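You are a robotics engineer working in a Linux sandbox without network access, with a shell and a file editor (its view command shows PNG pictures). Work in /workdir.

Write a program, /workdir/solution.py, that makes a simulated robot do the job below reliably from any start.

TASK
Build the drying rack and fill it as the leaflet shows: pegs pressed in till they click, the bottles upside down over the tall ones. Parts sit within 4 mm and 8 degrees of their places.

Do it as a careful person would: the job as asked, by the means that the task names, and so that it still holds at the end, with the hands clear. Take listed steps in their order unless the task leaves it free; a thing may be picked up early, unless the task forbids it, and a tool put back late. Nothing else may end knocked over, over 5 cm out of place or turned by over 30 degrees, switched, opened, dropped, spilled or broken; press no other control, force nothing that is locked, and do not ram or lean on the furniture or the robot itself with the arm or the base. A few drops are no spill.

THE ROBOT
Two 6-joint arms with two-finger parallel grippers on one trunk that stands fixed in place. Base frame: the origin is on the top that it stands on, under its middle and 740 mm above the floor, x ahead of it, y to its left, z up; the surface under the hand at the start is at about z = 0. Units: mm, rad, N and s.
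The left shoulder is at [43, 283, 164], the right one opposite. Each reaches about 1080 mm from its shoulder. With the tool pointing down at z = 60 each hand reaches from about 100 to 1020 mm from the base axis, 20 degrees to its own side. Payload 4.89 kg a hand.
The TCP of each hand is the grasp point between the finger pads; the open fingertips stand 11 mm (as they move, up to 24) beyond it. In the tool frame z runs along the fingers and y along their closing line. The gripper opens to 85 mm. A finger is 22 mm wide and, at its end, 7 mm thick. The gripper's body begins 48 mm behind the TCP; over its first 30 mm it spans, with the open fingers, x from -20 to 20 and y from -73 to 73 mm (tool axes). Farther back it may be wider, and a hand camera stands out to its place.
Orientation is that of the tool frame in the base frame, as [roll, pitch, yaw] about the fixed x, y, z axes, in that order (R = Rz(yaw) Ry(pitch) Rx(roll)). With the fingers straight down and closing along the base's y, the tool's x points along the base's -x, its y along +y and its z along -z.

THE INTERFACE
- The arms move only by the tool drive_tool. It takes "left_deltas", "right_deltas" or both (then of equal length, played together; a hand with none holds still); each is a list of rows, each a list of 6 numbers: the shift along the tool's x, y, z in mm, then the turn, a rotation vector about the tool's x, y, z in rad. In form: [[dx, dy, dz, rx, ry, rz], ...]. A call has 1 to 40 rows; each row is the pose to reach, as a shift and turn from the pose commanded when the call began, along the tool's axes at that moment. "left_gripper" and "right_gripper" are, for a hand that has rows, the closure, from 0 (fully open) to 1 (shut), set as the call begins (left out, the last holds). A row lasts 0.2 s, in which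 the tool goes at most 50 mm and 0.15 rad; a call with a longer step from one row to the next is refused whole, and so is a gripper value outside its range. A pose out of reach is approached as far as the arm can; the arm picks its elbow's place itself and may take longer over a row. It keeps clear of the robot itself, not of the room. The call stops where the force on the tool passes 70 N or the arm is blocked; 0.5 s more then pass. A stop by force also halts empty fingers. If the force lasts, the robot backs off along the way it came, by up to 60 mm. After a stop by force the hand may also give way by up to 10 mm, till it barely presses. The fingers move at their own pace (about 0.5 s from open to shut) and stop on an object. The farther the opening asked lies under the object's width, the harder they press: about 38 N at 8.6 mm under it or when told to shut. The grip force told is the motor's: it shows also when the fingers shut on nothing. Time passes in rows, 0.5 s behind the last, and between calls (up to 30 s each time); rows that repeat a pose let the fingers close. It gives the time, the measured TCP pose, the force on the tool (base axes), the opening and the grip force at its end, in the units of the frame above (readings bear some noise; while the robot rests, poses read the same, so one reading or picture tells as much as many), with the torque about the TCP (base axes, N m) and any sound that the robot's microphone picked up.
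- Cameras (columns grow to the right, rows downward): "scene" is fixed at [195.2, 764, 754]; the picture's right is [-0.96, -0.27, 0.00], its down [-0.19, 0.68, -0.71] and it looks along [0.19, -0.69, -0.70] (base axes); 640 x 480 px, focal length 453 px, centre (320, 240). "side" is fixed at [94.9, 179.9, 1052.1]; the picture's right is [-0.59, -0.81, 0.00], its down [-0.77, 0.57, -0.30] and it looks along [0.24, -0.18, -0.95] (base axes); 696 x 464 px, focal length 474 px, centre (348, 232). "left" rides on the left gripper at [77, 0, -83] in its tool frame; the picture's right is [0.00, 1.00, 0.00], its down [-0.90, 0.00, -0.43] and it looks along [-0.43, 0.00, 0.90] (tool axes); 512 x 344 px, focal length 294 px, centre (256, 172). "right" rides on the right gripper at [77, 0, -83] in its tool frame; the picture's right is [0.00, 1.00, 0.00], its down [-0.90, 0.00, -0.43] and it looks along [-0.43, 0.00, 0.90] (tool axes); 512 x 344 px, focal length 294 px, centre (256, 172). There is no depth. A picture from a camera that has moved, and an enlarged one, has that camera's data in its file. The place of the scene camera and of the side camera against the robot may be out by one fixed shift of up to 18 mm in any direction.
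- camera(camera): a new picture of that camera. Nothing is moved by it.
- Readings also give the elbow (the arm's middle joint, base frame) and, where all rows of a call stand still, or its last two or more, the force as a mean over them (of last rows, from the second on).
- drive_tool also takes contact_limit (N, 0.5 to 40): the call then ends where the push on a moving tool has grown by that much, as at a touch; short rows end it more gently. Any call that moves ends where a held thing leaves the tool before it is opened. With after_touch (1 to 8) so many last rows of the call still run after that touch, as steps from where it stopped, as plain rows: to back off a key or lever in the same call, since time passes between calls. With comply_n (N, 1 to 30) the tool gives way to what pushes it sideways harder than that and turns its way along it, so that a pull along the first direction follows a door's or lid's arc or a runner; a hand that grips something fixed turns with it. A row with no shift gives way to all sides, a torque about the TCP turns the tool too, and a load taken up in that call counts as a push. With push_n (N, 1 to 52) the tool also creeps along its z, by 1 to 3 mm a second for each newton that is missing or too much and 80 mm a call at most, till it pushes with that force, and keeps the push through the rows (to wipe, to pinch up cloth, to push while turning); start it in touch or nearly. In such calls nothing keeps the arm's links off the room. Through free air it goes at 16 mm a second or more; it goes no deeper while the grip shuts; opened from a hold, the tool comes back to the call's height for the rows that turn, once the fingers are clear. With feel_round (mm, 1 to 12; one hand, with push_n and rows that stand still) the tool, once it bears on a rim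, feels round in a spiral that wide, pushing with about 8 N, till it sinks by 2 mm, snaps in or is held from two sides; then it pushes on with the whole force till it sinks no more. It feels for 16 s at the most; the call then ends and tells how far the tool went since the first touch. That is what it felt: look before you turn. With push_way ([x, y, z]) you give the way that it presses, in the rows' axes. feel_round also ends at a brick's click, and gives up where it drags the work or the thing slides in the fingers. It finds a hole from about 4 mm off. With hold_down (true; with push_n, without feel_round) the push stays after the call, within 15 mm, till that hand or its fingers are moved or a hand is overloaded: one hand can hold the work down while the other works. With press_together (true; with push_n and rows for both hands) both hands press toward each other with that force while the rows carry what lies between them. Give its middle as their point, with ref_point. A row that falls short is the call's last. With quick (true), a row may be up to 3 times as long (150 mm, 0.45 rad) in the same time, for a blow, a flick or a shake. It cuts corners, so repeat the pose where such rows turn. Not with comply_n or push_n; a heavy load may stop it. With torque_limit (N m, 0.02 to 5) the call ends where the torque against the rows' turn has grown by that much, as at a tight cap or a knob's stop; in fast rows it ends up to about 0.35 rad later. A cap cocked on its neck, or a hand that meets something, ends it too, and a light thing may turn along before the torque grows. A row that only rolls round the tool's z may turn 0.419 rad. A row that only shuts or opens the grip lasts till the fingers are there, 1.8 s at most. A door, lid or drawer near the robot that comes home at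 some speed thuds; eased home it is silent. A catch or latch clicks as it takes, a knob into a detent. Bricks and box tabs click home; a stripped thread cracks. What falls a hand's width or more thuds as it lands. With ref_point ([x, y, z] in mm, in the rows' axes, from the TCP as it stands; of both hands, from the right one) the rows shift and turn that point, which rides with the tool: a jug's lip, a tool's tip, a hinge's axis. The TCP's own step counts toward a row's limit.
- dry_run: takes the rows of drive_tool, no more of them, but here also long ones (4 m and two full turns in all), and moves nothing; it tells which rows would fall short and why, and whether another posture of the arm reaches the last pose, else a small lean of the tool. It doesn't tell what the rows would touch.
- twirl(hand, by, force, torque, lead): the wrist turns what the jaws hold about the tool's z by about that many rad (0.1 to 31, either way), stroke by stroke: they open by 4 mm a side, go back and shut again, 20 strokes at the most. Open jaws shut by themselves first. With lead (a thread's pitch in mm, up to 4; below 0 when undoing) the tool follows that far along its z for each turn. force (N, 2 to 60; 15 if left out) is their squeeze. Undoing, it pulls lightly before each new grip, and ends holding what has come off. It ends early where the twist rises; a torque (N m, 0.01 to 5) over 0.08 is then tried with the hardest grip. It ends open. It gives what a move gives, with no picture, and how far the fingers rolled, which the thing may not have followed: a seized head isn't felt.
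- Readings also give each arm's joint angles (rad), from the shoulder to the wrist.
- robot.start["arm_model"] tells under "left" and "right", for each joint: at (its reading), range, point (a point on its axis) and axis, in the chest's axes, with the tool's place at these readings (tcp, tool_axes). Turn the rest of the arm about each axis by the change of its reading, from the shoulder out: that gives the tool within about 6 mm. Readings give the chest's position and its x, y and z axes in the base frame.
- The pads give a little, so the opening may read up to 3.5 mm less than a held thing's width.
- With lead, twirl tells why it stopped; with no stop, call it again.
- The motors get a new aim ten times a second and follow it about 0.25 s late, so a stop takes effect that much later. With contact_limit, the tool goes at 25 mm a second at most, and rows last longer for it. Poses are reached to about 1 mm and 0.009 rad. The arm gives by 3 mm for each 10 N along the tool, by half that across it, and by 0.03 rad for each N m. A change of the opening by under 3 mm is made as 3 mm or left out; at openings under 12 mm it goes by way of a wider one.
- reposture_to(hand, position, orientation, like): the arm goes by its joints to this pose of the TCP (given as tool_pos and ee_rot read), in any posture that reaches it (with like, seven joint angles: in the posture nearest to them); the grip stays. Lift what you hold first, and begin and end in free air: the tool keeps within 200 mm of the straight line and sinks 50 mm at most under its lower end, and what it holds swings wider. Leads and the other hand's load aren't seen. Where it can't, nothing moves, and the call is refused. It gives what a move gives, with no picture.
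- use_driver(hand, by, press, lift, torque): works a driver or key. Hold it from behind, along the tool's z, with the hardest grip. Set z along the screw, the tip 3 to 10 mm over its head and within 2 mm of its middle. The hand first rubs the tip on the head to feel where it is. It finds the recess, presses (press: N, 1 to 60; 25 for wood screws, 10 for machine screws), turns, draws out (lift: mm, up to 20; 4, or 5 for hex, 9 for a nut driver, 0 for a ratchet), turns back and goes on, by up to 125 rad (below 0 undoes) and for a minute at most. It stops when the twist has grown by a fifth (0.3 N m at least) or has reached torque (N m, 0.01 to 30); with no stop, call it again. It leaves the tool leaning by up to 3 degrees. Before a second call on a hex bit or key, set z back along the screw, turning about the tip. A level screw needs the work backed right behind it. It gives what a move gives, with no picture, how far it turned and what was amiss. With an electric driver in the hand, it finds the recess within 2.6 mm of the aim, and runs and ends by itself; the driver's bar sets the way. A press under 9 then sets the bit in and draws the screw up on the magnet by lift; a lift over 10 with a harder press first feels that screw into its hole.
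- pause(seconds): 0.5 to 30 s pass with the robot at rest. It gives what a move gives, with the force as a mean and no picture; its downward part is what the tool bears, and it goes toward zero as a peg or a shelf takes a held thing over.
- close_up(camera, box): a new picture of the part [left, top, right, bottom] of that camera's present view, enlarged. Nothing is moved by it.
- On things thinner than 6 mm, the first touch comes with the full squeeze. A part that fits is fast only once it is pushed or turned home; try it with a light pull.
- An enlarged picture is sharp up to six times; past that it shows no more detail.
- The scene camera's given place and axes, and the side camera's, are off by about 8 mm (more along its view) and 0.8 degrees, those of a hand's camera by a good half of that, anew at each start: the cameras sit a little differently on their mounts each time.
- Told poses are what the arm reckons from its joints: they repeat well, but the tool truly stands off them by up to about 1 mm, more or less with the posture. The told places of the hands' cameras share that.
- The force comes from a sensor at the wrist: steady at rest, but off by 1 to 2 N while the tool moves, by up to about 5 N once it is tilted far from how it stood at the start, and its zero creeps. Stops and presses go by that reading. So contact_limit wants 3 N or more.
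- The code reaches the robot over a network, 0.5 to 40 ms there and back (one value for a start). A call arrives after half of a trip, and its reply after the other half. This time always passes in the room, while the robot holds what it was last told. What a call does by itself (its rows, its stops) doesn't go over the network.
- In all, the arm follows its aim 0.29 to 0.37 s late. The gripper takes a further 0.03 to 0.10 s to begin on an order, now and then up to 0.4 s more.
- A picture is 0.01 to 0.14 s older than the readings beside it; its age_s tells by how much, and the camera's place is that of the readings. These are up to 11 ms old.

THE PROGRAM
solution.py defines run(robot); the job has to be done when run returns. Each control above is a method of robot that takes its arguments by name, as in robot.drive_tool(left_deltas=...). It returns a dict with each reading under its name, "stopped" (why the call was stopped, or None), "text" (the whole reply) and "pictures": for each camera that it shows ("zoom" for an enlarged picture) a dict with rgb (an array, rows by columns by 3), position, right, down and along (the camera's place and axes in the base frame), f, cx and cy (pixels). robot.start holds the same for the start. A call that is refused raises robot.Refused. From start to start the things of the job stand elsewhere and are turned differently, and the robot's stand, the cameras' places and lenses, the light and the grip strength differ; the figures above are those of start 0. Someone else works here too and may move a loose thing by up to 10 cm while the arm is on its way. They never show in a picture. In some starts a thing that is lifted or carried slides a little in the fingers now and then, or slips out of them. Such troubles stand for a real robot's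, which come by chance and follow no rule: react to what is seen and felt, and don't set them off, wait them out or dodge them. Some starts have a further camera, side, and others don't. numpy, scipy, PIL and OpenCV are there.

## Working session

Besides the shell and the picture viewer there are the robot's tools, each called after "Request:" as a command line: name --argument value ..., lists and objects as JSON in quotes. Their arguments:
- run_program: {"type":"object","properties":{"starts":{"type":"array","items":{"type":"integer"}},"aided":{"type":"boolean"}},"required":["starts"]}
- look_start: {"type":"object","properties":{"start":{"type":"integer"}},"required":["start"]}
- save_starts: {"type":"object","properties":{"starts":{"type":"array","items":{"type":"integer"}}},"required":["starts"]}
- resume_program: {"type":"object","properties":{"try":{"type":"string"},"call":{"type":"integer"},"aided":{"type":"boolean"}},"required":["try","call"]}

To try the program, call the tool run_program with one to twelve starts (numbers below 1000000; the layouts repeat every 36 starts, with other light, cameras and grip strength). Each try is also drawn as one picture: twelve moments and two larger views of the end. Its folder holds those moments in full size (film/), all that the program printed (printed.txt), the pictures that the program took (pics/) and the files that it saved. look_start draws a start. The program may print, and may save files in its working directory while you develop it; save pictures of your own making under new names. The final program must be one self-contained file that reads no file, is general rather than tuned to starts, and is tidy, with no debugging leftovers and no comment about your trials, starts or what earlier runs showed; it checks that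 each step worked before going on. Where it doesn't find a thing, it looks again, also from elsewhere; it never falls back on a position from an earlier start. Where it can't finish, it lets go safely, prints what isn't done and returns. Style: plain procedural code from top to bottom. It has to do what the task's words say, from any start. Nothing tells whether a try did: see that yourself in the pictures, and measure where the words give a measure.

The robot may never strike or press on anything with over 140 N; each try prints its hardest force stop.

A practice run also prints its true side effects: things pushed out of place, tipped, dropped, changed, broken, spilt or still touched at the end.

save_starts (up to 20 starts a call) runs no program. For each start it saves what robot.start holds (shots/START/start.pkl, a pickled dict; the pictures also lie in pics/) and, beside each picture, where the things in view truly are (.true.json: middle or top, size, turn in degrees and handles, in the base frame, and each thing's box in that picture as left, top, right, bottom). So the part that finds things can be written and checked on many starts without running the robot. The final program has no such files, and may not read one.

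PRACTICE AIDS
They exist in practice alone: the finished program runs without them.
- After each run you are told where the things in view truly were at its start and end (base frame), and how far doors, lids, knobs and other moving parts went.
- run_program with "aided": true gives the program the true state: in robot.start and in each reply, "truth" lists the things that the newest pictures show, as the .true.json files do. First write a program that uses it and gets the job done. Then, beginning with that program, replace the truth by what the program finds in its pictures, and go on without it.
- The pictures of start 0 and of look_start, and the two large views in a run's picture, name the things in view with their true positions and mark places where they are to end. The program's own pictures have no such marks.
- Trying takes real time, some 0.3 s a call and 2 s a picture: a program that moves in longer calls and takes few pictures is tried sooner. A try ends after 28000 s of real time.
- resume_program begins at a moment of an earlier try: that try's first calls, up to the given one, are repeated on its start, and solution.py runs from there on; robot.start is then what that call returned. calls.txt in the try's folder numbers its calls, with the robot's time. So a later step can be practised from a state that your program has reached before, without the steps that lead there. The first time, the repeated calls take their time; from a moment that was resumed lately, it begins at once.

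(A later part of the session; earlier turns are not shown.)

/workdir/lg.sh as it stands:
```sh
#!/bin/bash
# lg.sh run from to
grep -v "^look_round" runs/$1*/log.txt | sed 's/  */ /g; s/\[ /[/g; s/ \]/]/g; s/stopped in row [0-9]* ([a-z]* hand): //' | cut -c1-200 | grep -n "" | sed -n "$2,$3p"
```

```bash
cd /workdir && cat dev/p6_handling.py
```

```text
# ---------------------------------------------------------------- looking round

def look_at(hand, thing):
    if thing["kind"] == "deck":
        return wide_view(hand)
    return near_view(hand, corners(part_solids(thing)[0]))


def unlike(views):
    """A dislike for camera poses that are turned like those of these views."""
    def dislike(lenses):
        turns = [np.linalg.norm(steps(view["mount"], lenses)[1], axis=1) for view in views]
        return 8 * np.maximum(1.6 - np.min(turns, 0), 0) if views else 0
    return dislike


def look_round(tilts=(0, 35)):
    """Scan one part of the table after another, beginning where a part was last lost."""
    for tilt in tilts:
        for x, y in job["lost"][-1:] + SEARCH_SPOTS:
            if any(look_from(hand, (x, y, 0), 430, tilt) and not scan(wide_view(hand))
                   for hand in (HANDS if y > 0 else HANDS[::-1])):
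                yield


def look_from_the_side(hand, thing):
    axis = thing["pose"][:3, 2]
    if look_from(hand, place_of(thing), 230, 35, lambda lenses: 6 * np.abs(lenses[:, :3, 2] @ axis)):
        scan(wide_view(hand))


def find_workplace():
    """Find the tray with both cameras, and from it the board, the furniture and the leaflet."""
    job["fixtures"] = [box(np.eye(4), spans) for spans in UNEXPLORED]
    views, trays = [], []
    for hand in HANDS:
        spots = [(330, -mirror(hand)[1] * y) for y in (150, 0, -150, 350, -350)]
        while spots:
            if look_from(hand, np.r_[spots.pop(0), 0], 500, 0):
                view = wide_view(hand)
                tray = find_tray(view)
                if tray is not None:
                    balance_colours(view, tray)
                    views.append(view)
                    trays.append(tray)
                    break
    if not trays:
        raise Trouble("the tray was not found")
    tray = fit(trays[0], views, (10, 6, 4), (30, 30, 4, 0.001))
    tray["pose"][2, 3] = 0
    set_fixtures(tray)
    job["things"] = [tray]
    leaflet = find_leaflet(views, tray)
    if leaflet is None:
        job["fixtures"].append(box(tray["pose"], ((205, 410), (-330, 330), (0, 285))))
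    else:
        job["things"].append(leaflet)
    for view in views:
        scan(view)


def calibrate(hand):
    """Learn how a camera sits on its mount from views of the deck from all round."""
    deck, views, before = known("deck")[0], [], job["correction"][hand]
    for distance, tilt in ((250, 0), (250, 30), (250, 30), (380, 0), (250, 30), (300, 15), (280, 30)):
        if look_from(hand, place_of(deck), distance, tilt, unlike(views)):
            views.append(wide_view(hand))
        if len(views) > 3:
            doubt = (30, 30, 10, 0.05) if "views" in deck else (30, 30, 0.25, 0.001)
            found = fit(deck, views, (12, 10, 8, 5, 3, 2, 1.2, 1.2), doubt, calibrating=True)
            views = [view for view in views if fit(found, [view], (1.2,))["match"] > 0.65]
            if len(views) > 3:
                deck.update(found)
                job["calibrated"].add(hand)
                return
            job["correction"][hand] = before
    if "views" in deck:
        forget(deck)
    raise Trouble(f"the {hand} camera could not be calibrated")


def measure_tray(hand):
    tray = known("tray")[0]
    for distance in (300, 350, 400):
        if look_from(hand, place_of(tray), distance, 0):
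            found = fit(tray, [wide_view(hand)], (12, 8, 5, 3, 2, 1.2), (30, 30, 0.1, 0.001))
            if is_clear(found):
                tray.update(found)
                set_fixtures(tray)
                return


# ---------------------------------------------------------------- handling

def held(hand):
    load = job["load"][hand]
    return {"kind": load["kind"], "pose": tool(hand) @ load["grip"]}


def carried_over(pose, old, new):
    """A pose that goes along with a part from its old pose to its new one, but not with a spin of a round part."""
    ends = [thing["pose"] for thing in (old, new)]
    if new["kind"] != "deck":
        ends[1] = frame(ends[1][:3, 3], ends[1][:3, 2], ends[0][:3, 0])
    return ends[1] @ np.linalg.inv(ends[0]) @ pose


def agrees(one, other, mm, degrees):
    """Whether two poses of a part are that near to each other."""
    shift, rotation = steps(one["pose"], other["pose"])
    apart = angle(one["pose"][:3, 2], other["pose"][:3, 2])
    return np.linalg.norm(shift) < mm and (np.degrees(np.linalg.norm(rotation)) if one["kind"] == "deck" else apart) < degrees


def is_gripped(hand, kind):
    return -min(SQUEEZE[kind] - 0.5, 4.5) < gap(hand) - WIDTH[kind] < 3


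def close_on(hand, pose, kind):
    """Shut the fingers if they have reached their pose; tells whether they hold the part."""
    if np.linalg.norm((tool(hand) - pose)[:3, 3]) > 3:
        return False
    set_gap(hand, max(WIDTH[kind] - SQUEEZE[kind], 0))
    return is_gripped(hand, kind)


def note_grip(hand, thing):
    """Note how a hand holds a part, which the pads have brought into the middle between them."""
    grip = np.linalg.inv(tool(hand)) @ thing["pose"]
    if thing["kind"] != "deck":
        grip = frame(grip[:3, 3] * (1, 0, 1), grip[:3, 2] * (1, 0, 1))
    job["load"][hand] = {"kind": thing["kind"], "grip": grip}


def check_hold(hand):
    part = held(hand)
    if not is_gripped(hand, part["kind"]):
        job["load"][hand] = None
        job["lost"].append(place_of(part)[:2])
        raise Trouble(f"the {part['kind']} has slipped out of the {hand} hand")


def find_in_hand(hand, views):
    """The part that a hand holds, wherever it may have slid between the pads; or None."""
    expected, pivot = held(hand), tool(hand) @ turn(0 * Z, 12 * Z)
    best = fit(expected, views, (6, 4, 3, 2, 1.2, 1.2), (10, 10, 10, 0.2))
    for swing, slide in itertools.product((0, -0.3, 0.3, -0.6, 0.6), (0, 10, 20)):
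        if best["match"] > 0.7:
            break
        pose = shifted(pivot @ turn(swing * Y) @ np.linalg.inv(pivot) @ expected["pose"], -slide * Z)
        found = fit(dict(expected, pose=pose), views, (8, 6, 4, 3, 2, 1.2, 1.2), (10, 10, 10, 0.2))
        best = max(best, found, key=lambda thing: thing["match"])
    return best if best["match"] > 0.5 else None


def check_grip(hand, closely=False):
    """Make sure that a part has not slid in the fingers. If in doubt, the other hand looks at it from the side."""
    check_hold(hand)
    expected, watcher = held(hand), OTHER[hand]
    views = [look_at(hand, expected)]
    found = fit(expected, views, (4, 2, 1.2, 1.2), (2, 2, 2, 0.05))
    if expected["kind"] != "deck":
        if not closely and found["match"] > 0.55 and agrees(expected, found, 1.3, 1.5):
            return
        across = tool(hand)[:3, 1]
        if look_from(watcher, place_of(expected), 220, 65, lambda lenses: -8 * np.abs(lenses[:, :3, 2] @ across)):
            views.append(near_view(watcher, corners(part_solids(expected)[0]), 30))
    found = find_in_hand(hand, views)
    if found is None:
        lay_aside(hand)
        raise Trouble(f"it is not clear how the {expected['kind']} lies in the {hand} hand")
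    note_grip(hand, found)
    if not agrees(expected, held(hand), 2.5, 3):
        raise Trouble(f"the {expected['kind']} has slid in the {hand} hand")


def choose(kind, target):
    """A loose part of a kind, and the way to take it; the table is searched if none is known."""
    for _ in itertools.chain([None], look_round()):
        last_resort = None
        for thing in sorted(loose(kind), key=lambda thing: np.linalg.norm(place_of(thing) - target[:3, 3])):
            way = plan(thing, target, job["missed"])
            if way is not None and way["use"] != "lay aside":
                return thing, way
            last_resort = last_resort or way and (thing, way)
        if last_resort:
            return last_resort
    raise Trouble(f"no {kind} was found that can be taken")


def take(kind, seat):
    """Pick up a part of a kind."""
    thing, way = choose(kind, place_for(kind, seat))
    for _ in range(4):
        seen, hand = thing, way["hand"]
        if hand not in job["calibrated"]:
            calibrate(hand)
            measure_tray(hand)
        look_from_the_side(hand, thing)
        thing, way = choose(kind, place_for(kind, seat))
        if thing is seen and way["hand"] == hand:
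            break
    hand, pose = way["hand"], way["pose"]
    travel(hand, way["joints"][-1], way["opening"], way["parked"])
    planned, views = dict(thing), [view for view in thing["views"] if view["hand"] == hand][-1:]
    for is_near in (False, True):
        path = lead_in(pose, LEAD_IN[kind])
        halfway = np.argmax(np.linalg.norm((path - pose)[:, :3, 3], axis=1) > 45)
        if is_near:
            creep(hand, path[:halfway - 1:-1])
        views.append(look_at(hand, thing))
        if fit(thing, views[-1:], (4, 2, 1.5), (4, 4, 3, 0.1))["match"] < 0.5:
            forget(thing)
            job["lost"].append(place_of(thing)[:2])
            raise Trouble(f"the {kind} is no longer where it was")
        thing.update(fit(thing, views, (3, 2, 1.2, 1.2)), views=views[-2:])
        pose = carried_over(way["pose"], planned, thing)
    if not agrees(planned, thing, 4, 8):
        raise Trouble(f"the {kind} lies otherwise than it seemed")
    path = lead_in(pose, LEAD_IN[kind])
    align(hand, path[halfway])
    creep(hand, path[halfway - 1::-1])
    if not close_on(hand, pose, kind):
        job["missed"].append((hand, pose))
        set_gap(hand, way["opening"])
        raise Trouble(f"the fingers have missed the {kind}")
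    forget(thing)
    note_grip(hand, thing)
    move(hand, lead_in(tool(hand), LEAD_IN[kind])[1:])
    check_grip(hand)


def hand_over(giver, meeting):
    """Pass a part to the other hand."""
    taker, kind = OTHER[giver], job["load"][giver]["kind"]
    travel(giver, meeting["giver"], None, aside(giver, meeting["giver"], gap(giver)))
    travel(taker, meeting["taker"], meeting["opening"])
    check_hold(giver)
    expected = held(giver)
    found = find_in_hand(giver, [look_at(giver, expected), look_at(taker, expected)])
    if found is None or not agrees(expected, found, 4, 5):
        check_grip(giver, closely=True)
        raise Trouble(f"the {kind} was not clearly seen in the {giver} hand")
    pose = carried_over(tool(giver) @ meeting["relative"], expected, found)
    align(taker, shifted(pose, -55 * pose[:3, 2]))
    creep(taker, [pose])
    if not close_on(taker, pose, kind):
        set_gap(taker, meeting["opening"])
        move(taker, [shifted(pose, -70 * pose[:3, 2])])
        raise Trouble(f"the {taker} hand has missed the {kind}")
    note_grip(taker, found)
    job["load"][giver] = None
    set_gap(giver, meeting["opening"])
    move(giver, [shifted(tool(giver), -70 * tool(giver)[:3, 2])])
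    check_grip(taker)


def let_go(hand, opening):
    """Open the fingers and draw them away."""
    kind, job["load"][hand] = job["load"][hand]["kind"], None
    set_gap(hand, opening)
    path = lead_in(tool(hand), LEAD_IN[kind])
    creep(hand, path[1:-3], 15)
    move(hand, path[-3:])


def lay_aside(hand):
    """Put a part down on a free spot, from where it can be taken afresh."""
    part = held(hand)
    way = way_to_lay_aside(hand, part["kind"], job["load"][hand]["grip"])
    if way is None:
        raise Trouble(f"there is no room to put the {part['kind']} down")
    travel(hand, way["joints"][-1], None, way["parked"])
    creep(hand, list(lead_in(way["pose"], 40)[::-1]) + [shifted(way["pose"], -3 * Z)], 4)
    check_hold(hand)
    part = held(hand)
    let_go(hand, way["opening"])
    job["things"].append(dict(part, views=[]))
    job["lost"].append(place_of(part)[:2])


def place_for(kind, seat):
    """The pose of a part in the finished rack."""
    if kind == "deck":
        return shifted(known("tray")[0]["pose"], DECK_LEVEL * Z)
    return known("deck")[0]["pose"] @ frame((*seat, LENGTH[kind] / 2 + 3 * (kind == "brush")))


def press(hand, force, **options):
    """Push the tool straight down with a force."""
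    drive(hand, [tool(hand)] * 8, push_n=force, push_way=(-tool(hand)[2, :3]).tolist(), **options)


def press_home(hand):
    """Press ever harder till there is a click, and then ease off."""
    for force in (22, 30, 38, 45, 52):
        if not job["clicked"]:
            press(hand, force)
    press(hand, 3)


def press_on_top(hand, peg):
    """Press a peg home with the tips of the shut fingers."""
    top = place_of(peg) + LENGTH[peg["kind"]] / 2 * Z
    for heading in sorted(ROUND, key=lambda heading: -heading @ tool(hand)[:3, 0]):
        path = lead_in(frame(top + fingertip(0) * Z, -Z, heading), 25)
        found = reaches(hand, path, 0.0, room_solids())
        if found is not None:
            set_gap(hand, 0)
            travel(hand, found[0][-1], None, found[1])
            align(hand, path[-4])
            if not creep(hand, [shifted(path[0], -3 * Z)]):
                press_home(hand)
            return move(hand, path[-4:])


def refit_deck(view):
    """The deck has a little play in the tray."""
    deck = known("deck")[0]
    found = fit(deck, [view], (3, 2, 1.2), (3, 3, 0.1, 0.001))
    if found["match"] > 0.5 and found["in sight"] > 0.2:
        deck.update(found)


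def is_seated(part, views):
    """Whether a part shows upright in its place."""
    found = fit(part, views, (4, 2, 1.2, 1.2), (4, 4, 0.3, 0.005))
    return found["match"] > 0.5 and agrees(part, found, 2.8, 3)


def put(hand, seat, way):
    """Bring the part that a hand holds to its place, let it go, and look whether it sits there."""
    kind = job["load"][hand]["kind"]
    travel(hand, way["joints"][-1], None, way["parked"])
    check_grip(hand, closely=job["load"][hand].get("balked", False))
    if kind != "deck":
        refit_deck(wide_view(hand))
    part = {"kind": kind, "pose": place_for(kind, seat), "seat": seat}
    pose = carried_over(way["pose"], {"pose": way["pose"] @ job["load"][hand]["grip"]}, part)
    path = lead_in(pose, LEAD_IN[kind])

    def height():
        check_hold(hand)
        return place_of(held(hand))[2] - place_of(part)[2]

    move(hand, path[:-5:-1])
    align(hand, path[-4])
    job["clicked"] = False
    creep(hand, [shifted(pose, -4 * Z)])
    if height() > SEATED[kind] and kind in TIGHT:
        press(hand, 10, feel_round=4)
        press(hand, 3)
    if height() > SEATED[kind]:
        job["load"][hand]["balked"] = True
        move(hand, path[-4:])
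        raise Trouble(f"the {kind} does not go into its place")
    if "peg" in kind:
        press_home(hand)
    let_go(hand, way["opening"])
    if "peg" in kind and not job["clicked"]:
        press_on_top(hand, part)
    if "peg" in kind and job["clicked"] or is_seated(part, [look_at(hand, part)]):
        return job["things"].append(part)
    job["lost"].append(place_of(part)[:2])
    if "peg" not in kind:
        job["things"].append(dict(part, views=[]))
    raise Trouble(f"the {kind} does not sit as it should")


def withdraw():
    """After a trouble, bring the hands up and take note of a part that is lost."""
    for hand in HANDS:
        if job["load"][hand] is not None:
            check_hold(hand)
    for hand in HANDS:
        if tool(hand)[2, 3] < ABOVE_THINGS or job["load"][hand] is None and tool(hand)[2, 3] < 200:
            creep(hand, lead_in(tool(hand), 40)[1:], 15)


def advance(kind, seat):
    """Do the next thing that brings a part of a kind nearer to its seat."""
    hand = next((hand for hand in HANDS if job["load"][hand] is not None), None)
    if hand is None:
        return take(kind, seat)
    load, target = job["load"][hand], place_for(kind, seat)
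    if load["kind"] == kind and angle(load["grip"][:3, 2], -Z) < 60:
        way = next(ways_to_put(hand, kind, load["grip"], target), None)
        if way is not None:
            return put(hand, seat, way)
    meeting = way_to_hand_over(hand, kind, load["grip"], target) if load["kind"] == kind != "deck" else None
    return lay_aside(hand) if meeting is None else hand_over(hand, meeting)


def is_placed(kind, seat):
    return any(thing.get("seat") == seat and "views" not in thing for thing in known(kind))


def install(kind, seat):
    job["missed"], troubled = [], False
    for _ in range(16):
        try:
            if troubled:
                withdraw()
            troubled = False
            advance(kind, seat)
        except Trouble as trouble:
            print(f"{kind}: {trouble}")
            troubled = True
        if is_placed(kind, seat):
            return


def run(robot):
    job.clear()
    job.update(robot=robot, now=robot.start, things=[], fixtures=[], lost=[], missed=[], clicked=False, calibrated=set(),
               load=dict.fromkeys(HANDS), random=np.random.default_rng(0),
               correction=dict.fromkeys(HANDS, np.eye(4)), balance=dict.fromkeys(HANDS, np.ones(3)),
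               focal={hand: robot.start["pictures"][hand]["f"] for hand in HANDS})
```

```bash
cd /workdir && cat dev/dbg.py dev/e7.py dev/e8.py dev/off.py dev/t8.py truth.py; ls runs; nproc; free -g
```

```text
# ======== debug
import pickle, time, os
np.set_printoptions(suppress=True, precision=2, linewidth=200)
VIEWS = []
_make_view = make_view
def make_view(hand, shot, rgb):
    v = _make_view(hand, shot, rgb); v['id'] = len(VIEWS)
    VIEWS.append(dict(hand=hand, rgb=cv2.imencode('.jpg', rgb[..., ::-1], [1, 97])[1], mount=v['mount'], f=v['f'], centre=v['centre'], now={k: x for k, x in job['now'].items() if k not in ('pictures', 'text', 'truth')},
        correction=dict(job['correction']), balance=dict(job['balance']), things=[{k: x for k, x in t.items() if k != 'views'} for t in job['things']], load={h: l and dict(l) for h, l in job['load'].items()}, truth=job.get('truth'), call=job['robot'].n))
    return v
class Spy:
    def __init__(s, r, n=0): s.r = r; s.n = n; s.start = r.start; s.Refused = r.Refused; s.loud = False
    def __getattr__(s, name):
        def call(**k):
            out = getattr(s.r, name)(**k); s.n += 1
            if 'truth' in out: job['truth'] = out['truth']
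            if name == 'drive_tool' and (s.loud or out['stopped'] or 'push_n' in k or len([l for l in out['text'].split('\n') if not l.startswith(('left_', 'right_', 'chest', 'time', 'left joints allow', 'right joints allow'))])):
                h = 'left' if 'left_deltas' in k else 'right'
                extra = [l for l in out['text'].split('\n') if not l.startswith(('left_', 'right_', 'chest', 'time', 'left joints allow', 'right joints allow'))]
                log(f"   #{s.n} {h} { {a: round(b, 2) for a, b in k.items() if 'deltas' not in a and 'way' not in a} } pos {np.array(out[h+'_tool_pos'])} F {np.array(out[h+'_contact_force'])} gap {out[h+'_finger_gap']} grip {out[h+'_grip_force']} | {' / '.join(extra).replace('the force on the tool changed by as much as was asked; the commanded pose now lies on the row\'s line, as far along as the tool got', 'touch')[:300]}")
            return out
        return call
def dump():
    pickle.dump(VIEWS, open('views.pkl', 'wb'))
def checkpoint(name):
    st = {k: v for k, v in job.items() if k not in ('robot', 'now')}
    st['things'] = [dict(t, views=[]) if 'views' in t else t for t in st['things']]
    pickle.dump((job['robot'].n, st), open(f'cp_{name}.pkl', 'wb')); log('checkpoint', name, 'call', job['robot'].n, 'time', job['now']['time'])
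def init(robot):
    job.clear()
    job.update(robot=Spy(robot), now=robot.start, lost=[], missed=[], clicked=False, things=[], fixtures=[], calibrated=set(), random=np.random.default_rng(0), load=dict.fromkeys(HANDS),
               correction=dict.fromkeys(HANDS, np.eye(4)), balance=dict.fromkeys(HANDS, np.ones(3)), focal={h: robot.start['pictures'][h]['f'] if h in robot.start.get('pictures',{}) else 293.9 for h in HANDS})
def restore(robot, path):
    n, st = pickle.load(open(path, 'rb')); job.clear(); job.update(lost=[], missed=[], clicked=False); job.update(st, robot=Spy(robot, n), now=robot.start)
def pp(T): return f"{T[:3,3]} z{T[:3,2].round(3)} yaw {np.degrees(np.arctan2(T[1,0],T[0,0])):.2f}"
def corr(h): return np.hstack(steps(np.eye(4), job['correction'][h])) * [1, 1, 1, 57, 57, 57]
def restore_view(robot, path, i):
    v = pickle.load(open(path, 'rb'))[i]; init(robot); job['robot'].n = v['call']
    job.update(correction=v['correction'], balance=v['balance'], load=v['load'], things=v['things'], calibrated=set(HANDS)); set_fixtures(known('tray')[0])

LOG = open('log.txt', 'w')
def log(*a): print(*a, file=LOG, flush=True)
def diff(a, b): return f"d{place_of(b) - place_of(a)} {angle(a['pose'][:3,2], b['pose'][:3,2]):.1f}deg"
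def wrap(name, before=None, after=None):
    f = globals()[name]
    def g(*a, **k):
        if before: before(*a, **k)
        r = f(*a, **k)
        if after: after(r, *a, **k)
        return r
    globals()[name] = g
import sys
def _fit_after(r, thing, views, *a, **k):
    who = sys._getframe(2).f_code.co_name
    if who in ('take', 'check_grip', 'find_in_hand', 'is_seated', 'refit_deck', 'calibrate', 'measure_tray', 'inspect'):
        log(f"   fit {who} {thing['kind']} v{[v.get('id') for v in views]} {place_of(r)} {diff(thing, r)} m{r['match']:.2f} s{r['in sight']:.2f}", corr(views[0]['hand']) if who == 'calibrate' else '')
wrap('fit', after=_fit_after)
wrap('plan', after=lambda w, t, *a: log(f"  plan {t['kind']} {place_of(t)} z{t['pose'][:3,2]} m{t.get('match', 0):.2f}:", w and f"{w['hand']} {w['use']} lean {angle(w['pose'][:3,2], -Z):.0f} pitch {angle(w['grip'][:3,2], -Z):.0f} grip {w['grip'][:3,3]} open {w['opening']}"))
wrap('close_on', after=lambda r, h, pose, kind: log(f"   close {h} {r} err {steps(pose, tool(h))[0]} gap {gap(h)} grip {job['now'][h + '_grip_force']} F {job['now'][h + '_contact_force']}"))
for _n in ('take', 'put', 'hand_over', 'lay_aside', 'press_on_top', 'calibrate', 'look_round'):
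    wrap(_n, before=lambda *a, _n=_n, **k: log(f"{_n} {[x for x in a if isinstance(x, (str, tuple))]} #{job['robot'].n} t{job['now']['time']:.0f}"))
wrap('let_go', before=lambda h, o: log(f"   let go at {place_of(held(h))} tilt {angle(held(h)['pose'][:3,2], Z):.1f} lean {angle(tool(h)[:3,2], -Z):.0f} F {job['now'][h + '_contact_force']}"))
wrap('scan', after=lambda r, v: log(f"  scan v{v.get('id')} {v['hand']}", {k: len(loose(k)) for k in COLOUR if loose(k)}))
_print = print
def print(*a, **k):
    if 'file' not in k: _print('!!', *a, f"#{job['robot'].n}", file=LOG, flush=True)
    _print(*a, **k)
def run(robot):
    init(robot)
    try:
        find_workplace()
        install('deck', (0, 0))
        for hand in HANDS: calibrate(hand)
        for _ in zip(range(8), look_round()): pass
        checkpoint('surveyed')
        for i, (kind, seat) in enumerate(STEPS):
            install(kind, seat); checkpoint(i)
    finally:
        dump()
def run(robot):
    restore(robot, '/workdir/runs/016_start24/cp_4.pkl')
    job['things'] = [t for t in job['things'] if is_on_table(place_of(t))]
    try:
        for i, (kind, seat) in list(enumerate(STEPS))[5:]:
            install(kind, seat); checkpoint(i)
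    finally:
        dump()
# offline harness
import sys,time; sys.path.insert(0,'/workdir/dev'); sys.path.insert(0,'/workdir')
from vs import *
import os
for p in sorted(glob.glob('/workdir/dev/p[0-9]_*.py')): exec(compile(open(p).read(),p,'exec'))
np.set_printoptions(suppress=True,precision=2,linewidth=170)
def reset():
    job.clear(); job.update(things=[],fixtures=[],load={h:None for h in HANDS},random=np.random.default_rng(0),correction={h:np.eye(4) for h in HANDS},balance={h:np.ones(3) for h in HANDS},focal={h:293.9 for h in HANDS})
reset()
def from_shot(p):
    now={}
    for h in HANDS:
        now[h+'_tool_pos']=p['tool'][h][:3,3]; now[h+'_ee_rot']=Rotation.from_matrix(p['tool'][h][:3,:3]).as_euler('xyz'); now[h+'_joint angles']=np.insert(p['q'][h],2,0); now[h+'_finger_gap']=p['gap'][h]
    job['now']=now; return make_view(p['cam'],p,p['rgb'])
def from_view(v):
    job['now']=v['now']; m=v['mount']
    w=make_view(v['hand'],dict(position=m[:3,3],along=m[:3,2],right=m[:3,0],f=v['f'],cx=v['centre'][0],cy=v['centre'][1]),v['rgb']); return w
def draw(view,things,reach=1.2,crop=None,up=1):
    im=view['rgb'].copy(); e=cv2.morphologyEx(view['robot'].astype(np.uint8),cv2.MORPH_GRADIENT,np.ones((3,3)))>0; im[e]=(255,0,255)
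    im=cv2.resize(im,None,fx=up,fy=up,interpolation=cv2.INTER_CUBIC); allp=[]
    for t in things:
        P,N,o,c,f,sh=find_edges(t,view,[],reach)
        if not len(P): continue
        for p,q,cc in zip(project(view,P)[0],project(view,P+N*o[:,None])[0],c):
            cv2.circle(im,tuple(np.int32(((p+.5)*up-.5)*8)),8,(255,0,0),-1,cv2.LINE_AA,3)
        allp.append(project(view,P)[0]*up)
    if crop and allp:
        a=np.concatenate(allp); lo=np.maximum(a.min(0)-crop,0).astype(int); hi=(a.max(0)+crop).astype(int); im=im[lo[1]:hi[1],lo[0]:hi[0]]
    return im
def rv(V,i):
    """replay view i of a run's views.pkl, with the job as it then was"""
    v=V[i]; job.update(now=v['now'],correction=dict(v['correction']),balance=dict(v['balance']),load=dict(v['load']),things=[dict(t) for t in v['things']],calibrated=set(HANDS),lost=[],missed=[])
    for t in job['things']:
        if 'seat' not in t and t['kind'] in OUTLINES: t['views']=[]
    if known('tray'): set_fixtures(known('tray')[0])
    m=v['mount']; rgb=v['rgb'] if v['rgb'].ndim==3 else cv2.imdecode(v['rgb'],1)
    w=make_view(v['hand'],dict(position=m[:3,3],along=m[:3,2],right=m[:3,0],f=v['f'],cx=v['centre'][0]+.5,cy=v['centre'][1]+.5),np.ascontiguousarray(rgb[...,::-1])); w['id']=i; return w
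def runviews(r): return pickle.load(open(glob.glob(f'/workdir/runs/{r}*/views.pkl')[0],'rb'))
exec(open('/workdir/dev/off.py').read())
from truth import truth
def world(s,stage):
    reset(); job['now']={}
    for h in HANDS:
        T=forward(h,PARKED[0])[0]; job['now'].update({h+'_tool_pos':T[:3,3],h+'_ee_rot':Rotation.from_matrix(T[:3,:3]).as_euler('xyz'),h+'_joint angles':np.insert(PARKED[0],2,0),h+'_finger_gap':85.})
    T=truth(s); seal=max([t['centre'] for t in T if 'seal' in t['name']],key=lambda c:c[1]); tp=frame([seal[0]+5,seal[1]+180,0])
    tray={'kind':'tray','pose':tp}; set_fixtures(tray); leaf={'kind':'leaflet','pose':tp@frame(LEAFLET_MIDDLE,LEAFLET_FACING)}
    job['things']=[tray,leaf,{'kind':'deck','pose':shifted(tp,24*Z)}]
    for t in T:
        kind=next((k for k in ('holder','bottle','collar','seal','brush','green peg','yellow peg') if k in t['name']),None)
        if kind is None: continue
        lying=t['tilt']>45; y=np.radians(t['yaw'])
        ax=np.array([np.cos(y),np.sin(y),0])*(1 if hash(s)%2 else -1) if lying else (-Z if kind=='bottle' else Z)
        job['things'].append({'kind':kind,'pose':frame(np.array(t['centre'])+(0.5*Z if lying else 0),ax),'views':[]})
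    return tp
def tgt(kind,deck,i):
    xy={'green peg':GREEN_SOCKETS,'yellow peg':YELLOW_SOCKETS,'holder':[HOLDER_SEAT],'collar':YELLOW_SOCKETS[:2],'seal':YELLOW_SOCKETS[2:],'bottle':GREEN_SOCKETS,'brush':[HOLDER_SEAT]}[kind][i]
    return deck@frame(list(xy)+[LENGTH[kind]/2+(3 if kind=='brush' else 0)])
if __name__=='__main__':
  print(forward('right',PARKED[0])[0][:3,3],{k:len(grips(k)[0]) for k in OUTLINES})
  for s in eval(sys.argv[1]):
    world(s,0); deck=known('deck')[0]['pose']; out=[]
    for kind in ('green peg','yellow peg','holder','collar','seal','bottle','brush'):
        for i,t in enumerate(known(kind)):
            t0=time.time(); w=plan(t,tgt(kind,deck,i)); dt=time.time()-t0
            if w is None: out.append(f'{kind[:3]} NONE {place_of(t)}')
            else:
                lean=angle(w['pose'][:3,2],-Z); m=w.get('meeting')
                out.append(f"{kind[:3]} {w['hand'][0]}{w['use'][0]}{lean:.0f}"+(f"/{angle(m['grip'][:3,2],-Z):.0f}" if m else '')+('t' if w['opening']<WIDTH[kind]+6 else '')+('' if np.allclose(w['parked'],PARKED[0]) else 'P')+(f' {dt:.1f}s' if dt>1.5 else ''))
            forget(t); job['things'].append({'kind':kind,'pose':tgt(kind,deck,i)})
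    print(s,'; '.join(out),flush=True)
import json,pickle
def truth(s):
    th={}
    for c in ['scene','side','left','right']:
        for t in json.load(open(f'shots/{s}/pics/000_{c}.true.json'))['things']:
            th[(t['name'],tuple(t['centre']))]=t
    return list(th.values())
if __name__=='__main__':
    names=['white peg deck','small blue bottle','black collar','orange seal','teal brush holder','pink neck brush','tall green peg','short yellow peg']
    for n in names:
        print(n)
        for s in range(36):
            print(' ',s,' | '.join('%4d %4d %3d y%4d t%3d'%(*t['centre'],t['yaw'],t['tilt']) for t in truth(s) if t['name']==n), set(tuple(t['size']) for t in truth(s) if t['name']==n) if s<3 else '')
003_start7
004_start8
005_start24
006_start1
007_start1
008_start0
008_start2
009_start100
009_start139
009_start21
009_start22
009_start23
009_start47
009_start5
009_start7
009_start86
009_start9
010_start0
010_start24
011_start0
011_start24
012_start0
013_start24
014_start24
015_start24
016_start24
017_start24
2
               total        used        free      shared  buff/cache   available
Mem:               3           0           3           0           0           3
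Swap:              0           0           0
```

```bash
cd /workdir && ./lg.sh 017 1 200 | cut -c1-190
```

```text
1:take ['yellow peg', (-42, -27)] #357 t432
2: plan yellow peg [176.89 295.48 7.61] z[-0.85 0.51 -0.09] m0.75: right hand over lean 16 pitch 102 grip [-5.87 0. 24.44] open 21.0
3: scan v0 right {'yellow peg': 2, 'holder': 1, 'collar': 2, 'seal': 2, 'bottle': 3, 'brush': 1}
4: plan yellow peg [176.93 294.79 6.75] z[-0.86 0.5 -0.12] m0.77: right hand over lean 16 pitch 102 grip [-5.87 0. 24.44] open 21.0
5: fit take yellow peg v[1] [176.94 295.42 6.58] d[0.01 0.63 -0.18] 1.6deg m0.88 s1.00 
6: fit take yellow peg v[0, 1] [177.18 295.06 7.5] d[0.25 0.27 0.75] 1.5deg m0.81 s1.00 
7: fit take yellow peg v[2] [176.88 295.37 7.2] d[-0.3 0.31 -0.3] 0.1deg m0.85 s1.00 
8: fit take yellow peg v[0, 1, 2] [177.17 295.08 7.64] d[-0.01 0.02 0.14] 0.1deg m0.81 s1.00 
9: close right True err [0.12 0.14 -0.37] gap 13.1 grip 32.7 F [-0.1, 0.1, 0.7]
10: fit check_grip yellow peg v[3] [175.4 269.87 117.37] d[0.98 -0.34 -0.85] 1.9deg m0.78 s0.20 
11:!! yellow peg: there is no free way for the left arm #374
12:hand_over ['right'] #374 t469
13: fit find_in_hand yellow peg v[4, 5] [437.89 -159.99 339.85] d[0.36 1.34 -1.73] 3.0deg m0.70 s0.49 
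14: fit find_in_hand yellow peg v[4, 5] [437.89 -160. 339.86] d[0.37 1.33 -1.72] 3.0deg m0.71 s0.49 
15: close left True err [0.53 -0.51 -0.69] gap 12.5 grip 32.5 F [-1.6, 1.6, 1.0]
16: fit check_grip yellow peg v[6] [438.2 -159.86 340.09] d[0.35 0.44 -0.1] 1.2deg m0.67 s0.41 
17:put ['left', (-42, -27)] #387 t494
18: fit check_grip yellow peg v[7] [278.25 -47.16 164.32] d[0.89 0.03 0.51] 1.0deg m0.71 s0.37 
19: fit refit_deck deck v[8] [321.36 -19.05 23.64] d[0.58 1.73 0.] 0.0deg m0.74 s0.82 
20: #395 left {'contact_limit': 5.0} pos [278.7 -45.3 85.3] F [-0.6 0. 0.6] gap 12.5 grip 32.8 | touch
21: #396 left {'push_n': 22} pos [281. -46.8 82.1] F [-0.2 0.7 20.8] gap 12.5 grip 32.3 | 
22: #397 left {'push_n': 30} pos [281.6 -47.1 76.4] F [1.8 0.7 26.7] gap 12.8 grip 32.3 | 
23: #398 left {'push_n': 38} pos [280.7 -46.6 58.6] F [0.2 0.3 27.1] gap 13.1 grip 33.2 | 
24: #399 left {'push_n': 45} pos [281.1 -46.7 55.6] F [-2.6 3.6 45.1] gap 13.1 grip 32.5 | 
25: #400 left {'push_n': 52} pos [281.3 -47.2 55.6] F [-4. 5.3 53.] gap 13.1 grip 32.8 | 
26: #401 left {'push_n': 3} pos [279.2 -45.3 56.1] F [0.4 -1.3 3.7] gap 13.1 grip 33.1 | 
27: let go at [279.65 -45.62 25.21] tilt 0.1 lean 0 F [0.4, -1.3, 3.7]
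28:press_on_top ['left'] #404 t519
29: #411 left {'contact_limit': 5.0} pos [279.4 -46.3 99.5] F [-0.4 0. 1.9] gap 0.0 grip 23.2 | touch
30: #412 left {'push_n': 22} pos [280.4 -47.1 98.6] F [0.8 0.3 20.] gap 0.0 grip 23.4 | 
31: #413 left {'push_n': 30} pos [280.9 -47.2 98.3] F [-0.1 -0.3 29.3] gap 0.0 grip 23.3 | 
32: #414 left {'push_n': 38} pos [281.5 -48.1 98.2] F [0.8 0.8 36.3] gap 0.0 grip 23.1 | 
33: #415 left {'push_n': 45} pos [281.6 -48.3 98.1] F [-0.3 0. 43.8] gap 0.0 grip 23.0 | 
34: #416 left {'push_n': 52} pos [281.6 -48.5 98.] F [-1.4 1.4 51.2] gap 0.0 grip 22.8 | 
35: #417 left {'push_n': 3} pos [279.3 -46.2 99.4] F [-1.1 -0.2 1.7] gap 0.0 grip 23.3 | 
36: fit is_seated yellow peg v[9] [278.66 -44.88 47.63] d[-0.42 0.73 -0.] 0.0deg m0.37 s1.00 
37:!! yellow peg: the yellow peg does not sit as it should #419
38:take ['yellow peg', (-42, -27)] #419 t544
39: plan yellow peg [277.47 355.85 13.34] z[0.86 0.5 -0.05] m0.76: left hand over lean 15 pitch 78 grip [-11.74 0. 17.7] open 21.0
40: scan v10 left {'yellow peg': 1, 'holder': 1, 'collar': 2, 'seal': 2, 'bottle': 3, 'brush': 1}
41: plan yellow peg [277.54 355.75 12.71] z[0.86 0.5 -0.02] m0.85: right hand over lean 1 pitch 90 grip [-6. 0. 19.19] open 21.0
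42: scan v11 right {'yellow peg': 1, 'holder': 1, 'collar': 2, 'seal': 2, 'bottle': 3, 'brush': 1}
43: plan yellow peg [277.75 355.2 13.04] z[0.86 0.51 -0.03] m0.84: right hand over lean 1 pitch 90 grip [-6. 0. 19.19] open 21.0
44: fit take yellow peg v[12] [277.68 355.21 13.09] d[-0.07 0.01 0.04] 0.3deg m0.87 s1.00 
45: fit take yellow peg v[11, 12] [277.89 355.31 12.57] d[0.14 0.11 -0.47] 0.4deg m0.88 s1.00 
46: fit take yellow peg v[13] [277.62 355.21 12.85] d[-0.27 -0.09 0.28] 0.3deg m0.87 s1.00 
47: fit take yellow peg v[11, 12, 13] [277.84 355.32 12.51] d[-0.05 0.01 -0.06] 0.3deg m0.87 s1.00 
48: close right True err [-0.29 -0.23 -0.7] gap 12.8 grip 32.6 F [-0.3, -0.1, 1.5]
49: fit check_grip yellow peg v[14] [278.8 355.67 126.7] d[0.2 -0.24 -0.21] 0.5deg m0.74 s0.41 
50:hand_over ['right'] #443 t586
51: fit find_in_hand yellow peg v[15, 16] [280.21 -118.89 404.86] d[0.22 0.37 0.06] 0.5deg m0.74 s0.41 
52: close left True err [-0.13 0.29 0.2] gap 12.5 grip 33.0 F [-2.0, 0.5, 1.7]
53: fit check_grip yellow peg v[17] [280.1 -118.44 404.81] d[-0.05 0.25 0.19] 0.7deg m0.70 s0.47 
54:put ['left', (-42, -27)] #455 t608
55: fit check_grip yellow peg v[18] [279.48 -45.16 164.23] d[0.52 0.17 0.12] 0.8deg m0.63 s0.43 
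56: fit refit_deck deck v[19] [319.59 -18.1 23.63] d[-1.77 0.95 -0.] 0.0deg m0.75 s0.78 
57: #465 left {'contact_limit': 5.0} pos [277.7 -44.6 91.] F [-1.4 0.7 1.4] gap 12.5 grip 33.1 | touch
58: #466 left {'push_n': 10, 'feel_round': 4} pos [275.9 -43.3 80.8] F [-1.1 -0.2 1.9] gap 12.5 grip 32.9 | the left tool went since the first touch: [-1.5, 1.8, -9.6] / it sank and bears ag
59: #467 left {'push_n': 3} pos [275.9 -43.2 80.8] F [-1. -0.1 1.6] gap 12.5 grip 32.3 | 
60: #468 left {'push_n': 22} pos [275.9 -43.4 80.7] F [-4.3 4.2 21.7] gap 12.5 grip 32.9 | 
61: #469 left {'push_n': 30} pos [277.1 -44.4 80.4] F [-3.4 3.4 30.9] gap 12.5 grip 32.5 | 
62: #470 left {'push_n': 38} pos [278.5 -45.9 79.4] F [0.6 -0.5 38.8] gap 12.5 grip 32.4 | 
63: #471 left {'push_n': 45} pos [276.8 -44.1 56.] F [-2.5 3.7 30.8] gap 12.8 grip 32.4 | 
64: #472 left {'push_n': 52} pos [276.9 -44.2 55.7] F [-7.3 10.5 54.1] gap 12.8 grip 33.0 | 
65: #473 left {'push_n': 3} pos [276.2 -43.4 56.2] F [0.3 -0.9 4.3] gap 12.8 grip 32.8 | 
66: let go at [276.35 -43.49 24.21] tilt 0.5 lean 1 F [0.3, -0.9, 4.3]
67:press_on_top ['left'] #476 t641
68: fit is_seated yellow peg v[20] [276.61 -45. 47.63] d[-0.62 -0.46 0.] 0.0deg m0.34 s1.00 
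69:!! yellow peg: the yellow peg does not sit as it should #482
70:take ['yellow peg', (-42, -27)] #482 t649
71: scan v21 right {'holder': 1, 'collar': 2, 'seal': 2, 'bottle': 3, 'brush': 1}
72: scan v22 left {'holder': 1, 'collar': 4, 'seal': 2, 'bottle': 3, 'brush': 1}
73: scan v23 left {'holder': 1, 'collar': 4, 'seal': 2, 'bottle': 3, 'brush': 1}
74: scan v24 left {'holder': 1, 'collar': 4, 'seal': 2, 'bottle': 3, 'brush': 1}
75: scan v25 right {'holder': 1, 'collar': 4, 'seal': 2, 'bottle': 3, 'brush': 1}
76: scan v26 right {'holder': 1, 'collar': 4, 'seal': 2, 'bottle': 3, 'brush': 1}
77: scan v27 right {'holder': 1, 'collar': 4, 'seal': 2, 'bottle': 3, 'brush': 1}
78: scan v28 right {'holder': 1, 'collar': 4, 'seal': 2, 'bottle': 3, 'brush': 1}
79: scan v29 left {'holder': 1, 'collar': 2, 'seal': 2, 'bottle': 3, 'brush': 1}
80: scan v30 right {'holder': 1, 'collar': 2, 'seal': 2, 'bottle': 3, 'brush': 1}
81: scan v31 right {'holder': 1, 'collar': 3, 'seal': 2, 'bottle': 3, 'brush': 1}
82: scan v32 left {'holder': 1, 'collar': 3, 'seal': 2, 'bottle': 3, 'brush': 1}
83: scan v33 right {'holder': 1, 'collar': 3, 'seal': 2, 'bottle': 3, 'brush': 1}
84: scan v34 left {'holder': 1, 'collar': 4, 'seal': 2, 'bottle': 3, 'brush': 1}
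85: scan v35 left {'holder': 1, 'collar': 4, 'seal': 2, 'bottle': 2, 'brush': 1}
86: scan v36 left {'holder': 1, 'collar': 5, 'seal': 2, 'bottle': 2, 'brush': 1}
87: scan v37 right {'holder': 1, 'collar': 5, 'seal': 2, 'bottle': 2, 'brush': 1}
88: scan v38 right {'holder': 1, 'collar': 8, 'seal': 2, 'bottle': 2, 'brush': 1}
89: scan v39 right {'holder': 1, 'collar': 8, 'seal': 2, 'bottle': 2, 'brush': 1}
90: scan v40 right {'holder': 1, 'collar': 4, 'seal': 2, 'bottle': 3, 'brush': 1}
91: scan v41 left {'holder': 1, 'collar': 5, 'seal': 2, 'bottle': 3, 'brush': 1}
92: scan v42 right {'holder': 1, 'collar': 5, 'seal': 2, 'bottle': 3, 'brush': 1}
93: scan v43 right {'holder': 1, 'collar': 6, 'seal': 2, 'bottle': 3, 'brush': 1}
94: scan v44 left {'holder': 1, 'collar': 3, 'seal': 2, 'bottle': 3, 'brush': 1}
95:!! yellow peg: no yellow peg was found that can be taken #602
96:take ['yellow peg', (-42, -27)] #602 t728
97: scan v45 right {'holder': 1, 'collar': 3, 'seal': 2, 'bottle': 3, 'brush': 1}
98: scan v46 left {'holder': 1, 'collar': 3, 'seal': 2, 'bottle': 3, 'brush': 1}
99: scan v47 left {'holder': 1, 'collar': 3, 'seal': 2, 'bottle': 3, 'brush': 1}
100: scan v48 left {'holder': 1, 'collar': 3, 'seal': 2, 'bottle': 3, 'brush': 1}
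101: scan v49 right {'holder': 1, 'collar': 3, 'seal': 2, 'bottle': 3, 'brush': 1}
102: scan v50 right {'holder': 1, 'collar': 2, 'seal': 2, 'bottle': 3, 'brush': 1}
103: scan v51 right {'holder': 1, 'collar': 2, 'seal': 2, 'bottle': 3, 'brush': 1}
104: scan v52 right {'holder': 1, 'collar': 2, 'seal': 2, 'bottle': 3, 'brush': 1}
105: scan v53 left {'holder': 1, 'collar': 2, 'seal': 2, 'bottle': 3, 'brush': 1}
106: scan v54 right {'holder': 1, 'collar': 2, 'seal': 2, 'bottle': 3, 'brush': 1}
107: scan v55 right {'holder': 1, 'collar': 2, 'seal': 2, 'bottle': 3, 'brush': 1}
108: scan v56 left {'holder': 1, 'collar': 2, 'seal': 2, 'bottle': 3, 'brush': 1}
109: scan v57 right {'holder': 1, 'collar': 2, 'seal': 2, 'bottle': 3, 'brush': 1}
110: scan v58 left {'holder': 1, 'collar': 2, 'seal': 2, 'bottle': 3, 'brush': 1}
111: scan v59 left {'holder': 1, 'collar': 2, 'seal': 2, 'bottle': 3, 'brush': 1}
112: scan v60 left {'holder': 1, 'collar': 4, 'seal': 2, 'bottle': 3, 'brush': 1}
113: scan v61 right {'holder': 1, 'collar': 4, 'seal': 2, 'bottle': 3, 'brush': 1}
114: scan v62 right {'holder': 1, 'collar': 6, 'seal': 2, 'bottle': 3, 'brush': 1}
115: scan v63 right {'holder': 1, 'collar': 6, 'seal': 2, 'bottle': 3, 'brush': 1}
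116: scan v64 right {'holder': 1, 'collar': 4, 'seal': 2, 'bottle': 3, 'brush': 1}
117: scan v65 left {'holder': 1, 'collar': 5, 'seal': 2, 'bottle': 3, 'brush': 1}
118: scan v66 right {'holder': 1, 'collar': 5, 'seal': 2, 'bottle': 3, 'brush': 1}
119: scan v67 right {'holder': 1, 'collar': 6, 'seal': 2, 'bottle': 3, 'brush': 1}
120: scan v68 left {'holder': 1, 'collar': 2, 'seal': 2, 'bottle': 3, 'brush': 1}
121:!! yellow peg: no yellow peg was found that can be taken #722
122:take ['yellow peg', (-42, -27)] #722 t810
123: scan v69 right {'holder': 1, 'collar': 3, 'seal': 2, 'bottle': 3, 'brush': 1}
124: scan v70 left {'holder': 1, 'collar': 3, 'seal': 2, 'bottle': 3, 'brush': 1}
125: scan v71 left {'holder': 1, 'collar': 3, 'seal': 2, 'bottle': 3, 'brush': 1}
126: scan v72 left {'holder': 1, 'collar': 3, 'seal': 2, 'bottle': 3, 'brush': 1}
127: scan v73 right {'holder': 1, 'collar': 3, 'seal': 2, 'bottle': 3, 'brush': 1}
128: scan v74 right {'holder': 1, 'collar': 2, 'seal': 2, 'bottle': 3, 'brush': 1}
129: scan v75 right {'holder': 1, 'collar': 2, 'seal': 2, 'bottle': 3, 'brush': 1}
130: scan v76 right {'holder': 1, 'collar': 2, 'seal': 2, 'bottle': 3, 'brush': 1}
131: scan v77 left {'holder': 1, 'collar': 2, 'seal': 2, 'bottle': 3, 'brush': 1}
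132: scan v78 right {'holder': 1, 'collar': 2, 'seal': 2, 'bottle': 3, 'brush': 1}
133: scan v79 right {'holder': 1, 'collar': 2, 'seal': 2, 'bottle': 3, 'brush': 1}
134: scan v80 left {'holder': 1, 'collar': 2, 'seal': 2, 'bottle': 3, 'brush': 1}
135: scan v81 right {'holder': 1, 'collar': 2, 'seal': 2, 'bottle': 3, 'brush': 1}
136: scan v82 left {'holder': 1, 'collar': 3, 'seal': 2, 'bottle': 3, 'brush': 1}
137: scan v83 left {'holder': 1, 'collar': 3, 'seal': 2, 'bottle': 3, 'brush': 1}
138: scan v84 left {'holder': 1, 'collar': 2, 'seal': 2, 'bottle': 3, 'brush': 1}
139: scan v85 right {'holder': 1, 'collar': 2, 'seal': 2, 'bottle': 3, 'brush': 1}
140: scan v86 right {'holder': 1, 'collar': 3, 'seal': 2, 'bottle': 3, 'brush': 1}
141: scan v87 right {'holder': 1, 'collar': 3, 'seal': 2, 'bottle': 3, 'brush': 1}
142: scan v88 right {'holder': 1, 'collar': 2, 'seal': 2, 'bottle': 3, 'brush': 1}
143: scan v89 left {'holder': 1, 'collar': 3, 'seal': 2, 'bottle': 3, 'brush': 1}
144: scan v90 right {'holder': 1, 'collar': 3, 'seal': 2, 'bottle': 3, 'brush': 1}
145: scan v91 right {'holder': 1, 'collar': 5, 'seal': 2, 'bottle': 3, 'brush': 1}
146: scan v92 left {'holder': 1, 'collar': 3, 'seal': 2, 'bottle': 3, 'brush': 1}
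147:!! yellow peg: no yellow peg was found that can be taken #842
148:take ['yellow peg', (-42, -27)] #842 t890
149: scan v93 right {'holder': 1, 'collar': 4, 'seal': 2, 'bottle': 3, 'brush': 1}
150: scan v94 left {'holder': 1, 'collar': 4, 'seal': 2, 'bottle': 3, 'brush': 1}
151: scan v95 left {'holder': 1, 'collar': 4, 'seal': 2, 'bottle': 3, 'brush': 1}
152: scan v96 left {'holder': 1, 'collar': 4, 'seal': 2, 'bottle': 3, 'brush': 1}
153: scan v97 right {'holder': 1, 'collar': 4, 'seal': 2, 'bottle': 3, 'brush': 1}
154: scan v98 right {'holder': 1, 'collar': 2, 'seal': 2, 'bottle': 3, 'brush': 1}
155: scan v99 right {'holder': 1, 'collar': 2, 'seal': 2, 'bottle': 3, 'brush': 1}
156: scan v100 right {'holder': 1, 'collar': 2, 'seal': 2, 'bottle': 3, 'brush': 1}
157: scan v101 left {'holder': 1, 'collar': 2, 'seal': 2, 'bottle': 3, 'brush': 1}
158: scan v102 right {'holder': 1, 'collar': 2, 'seal': 2, 'bottle': 3, 'brush': 1}
159: scan v103 right {'holder': 1, 'collar': 3, 'seal': 2, 'bottle': 3, 'brush': 1}
160: scan v104 left {'holder': 1, 'collar': 5, 'seal': 2, 'bottle': 3, 'brush': 1}
161: scan v105 right {'holder': 1, 'collar': 5, 'seal': 2, 'bottle': 3, 'brush': 1}
162: scan v106 left {'holder': 1, 'collar': 4, 'seal': 2, 'bottle': 3, 'brush': 1}
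163: scan v107 left {'holder': 1, 'collar': 3, 'seal': 2, 'bottle': 3, 'brush': 1}
164: scan v108 left {'holder': 1, 'collar': 5, 'seal': 2, 'bottle': 3, 'brush': 1}
165: scan v109 right {'holder': 1, 'collar': 5, 'seal': 2, 'bottle': 3, 'brush': 1}
166: scan v110 right {'holder': 1, 'collar': 6, 'seal': 2, 'bottle': 3, 'brush': 1}
167: scan v111 right {'holder': 1, 'collar': 6, 'seal': 2, 'bottle': 3, 'brush': 1}
168: scan v112 right {'holder': 1, 'collar': 4, 'seal': 2, 'bottle': 3, 'brush': 1}
169: scan v113 left {'holder': 1, 'collar': 5, 'seal': 2, 'bottle': 3, 'brush': 1}
170: scan v114 right {'holder': 1, 'collar': 5, 'seal': 2, 'bottle': 3, 'brush': 1}
171: scan v115 right {'holder': 1, 'collar': 6, 'seal': 2, 'bottle': 3, 'brush': 1}
172: scan v116 left {'holder': 1, 'collar': 2, 'seal': 2, 'bottle': 3, 'brush': 1}
173:!! yellow peg: no yellow peg was found that can be taken #962
174:take ['yellow peg', (-42, -27)] #962 t971
175: scan v117 right {'holder': 1, 'collar': 3, 'seal': 2, 'bottle': 3, 'brush': 1}
176: scan v118 left {'holder': 1, 'collar': 4, 'seal': 2, 'bottle': 3, 'brush': 1}
177: scan v119 left {'holder': 1, 'collar': 4, 'seal': 2, 'bottle': 3, 'brush': 1}
178: scan v120 left {'holder': 1, 'collar': 4, 'seal': 2, 'bottle': 3, 'brush': 1}
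179: scan v121 right {'holder': 1, 'collar': 4, 'seal': 2, 'bottle': 3, 'brush': 1}
180: scan v122 right {'holder': 1, 'collar': 3, 'seal': 2, 'bottle': 3, 'brush': 1}
181: scan v123 right {'holder': 1, 'collar': 3, 'seal': 2, 'bottle': 3, 'brush': 1}
182: scan v124 right {'holder': 1, 'collar': 3, 'seal': 2, 'bottle': 3, 'brush': 1}
183: scan v125 left {'holder': 1, 'collar': 2, 'seal': 2, 'bottle': 3, 'brush': 1}
184: scan v126 right {'holder': 1, 'collar': 2, 'seal': 2, 'bottle': 3, 'brush': 1}
185: scan v127 right {'holder': 1, 'collar': 2, 'seal': 2, 'bottle': 3, 'brush': 1}
186: scan v128 left {'holder': 1, 'collar': 2, 'seal': 2, 'bottle': 3, 'brush': 1}
187: scan v129 right {'holder': 1, 'collar': 2, 'seal': 2, 'bottle': 3, 'brush': 1}
188: scan v130 left {'holder': 1, 'collar': 2, 'seal': 2, 'bottle': 3, 'brush': 1}
189: scan v131 left {'holder': 1, 'collar': 2, 'seal': 2, 'bottle': 3, 'brush': 1}
190: scan v132 left {'holder': 1, 'collar': 4, 'seal': 2, 'bottle': 3, 'brush': 1}
191: scan v133 right {'holder': 1, 'collar': 4, 'seal': 2, 'bottle': 3, 'brush': 1}
192: scan v134 right {'holder': 1, 'collar': 5, 'seal': 2, 'bottle': 3, 'brush': 1}
193: scan v135 right {'holder': 1, 'collar': 5, 'seal': 2, 'bottle': 3, 'brush': 1}
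194: scan v136 right {'holder': 1, 'collar': 4, 'seal': 2, 'bottle': 3, 'brush': 1}
195: scan v137 left {'holder': 1, 'collar': 6, 'seal': 2, 'bottle': 3, 'brush': 1}
196: scan v138 right {'holder': 1, 'collar': 6, 'seal': 2, 'bottle': 3, 'brush': 1}
197: scan v139 right {'holder': 1, 'collar': 7, 'seal': 2, 'bottle': 3, 'brush': 1}
198: scan v140 left {'holder': 1, 'collar': 3, 'seal': 2, 'bottle': 3, 'brush': 1}
199:!! yellow peg: no yellow peg was found that can be taken #1082
200:take ['yellow peg', (-42, -27)] #1082 t1053
```

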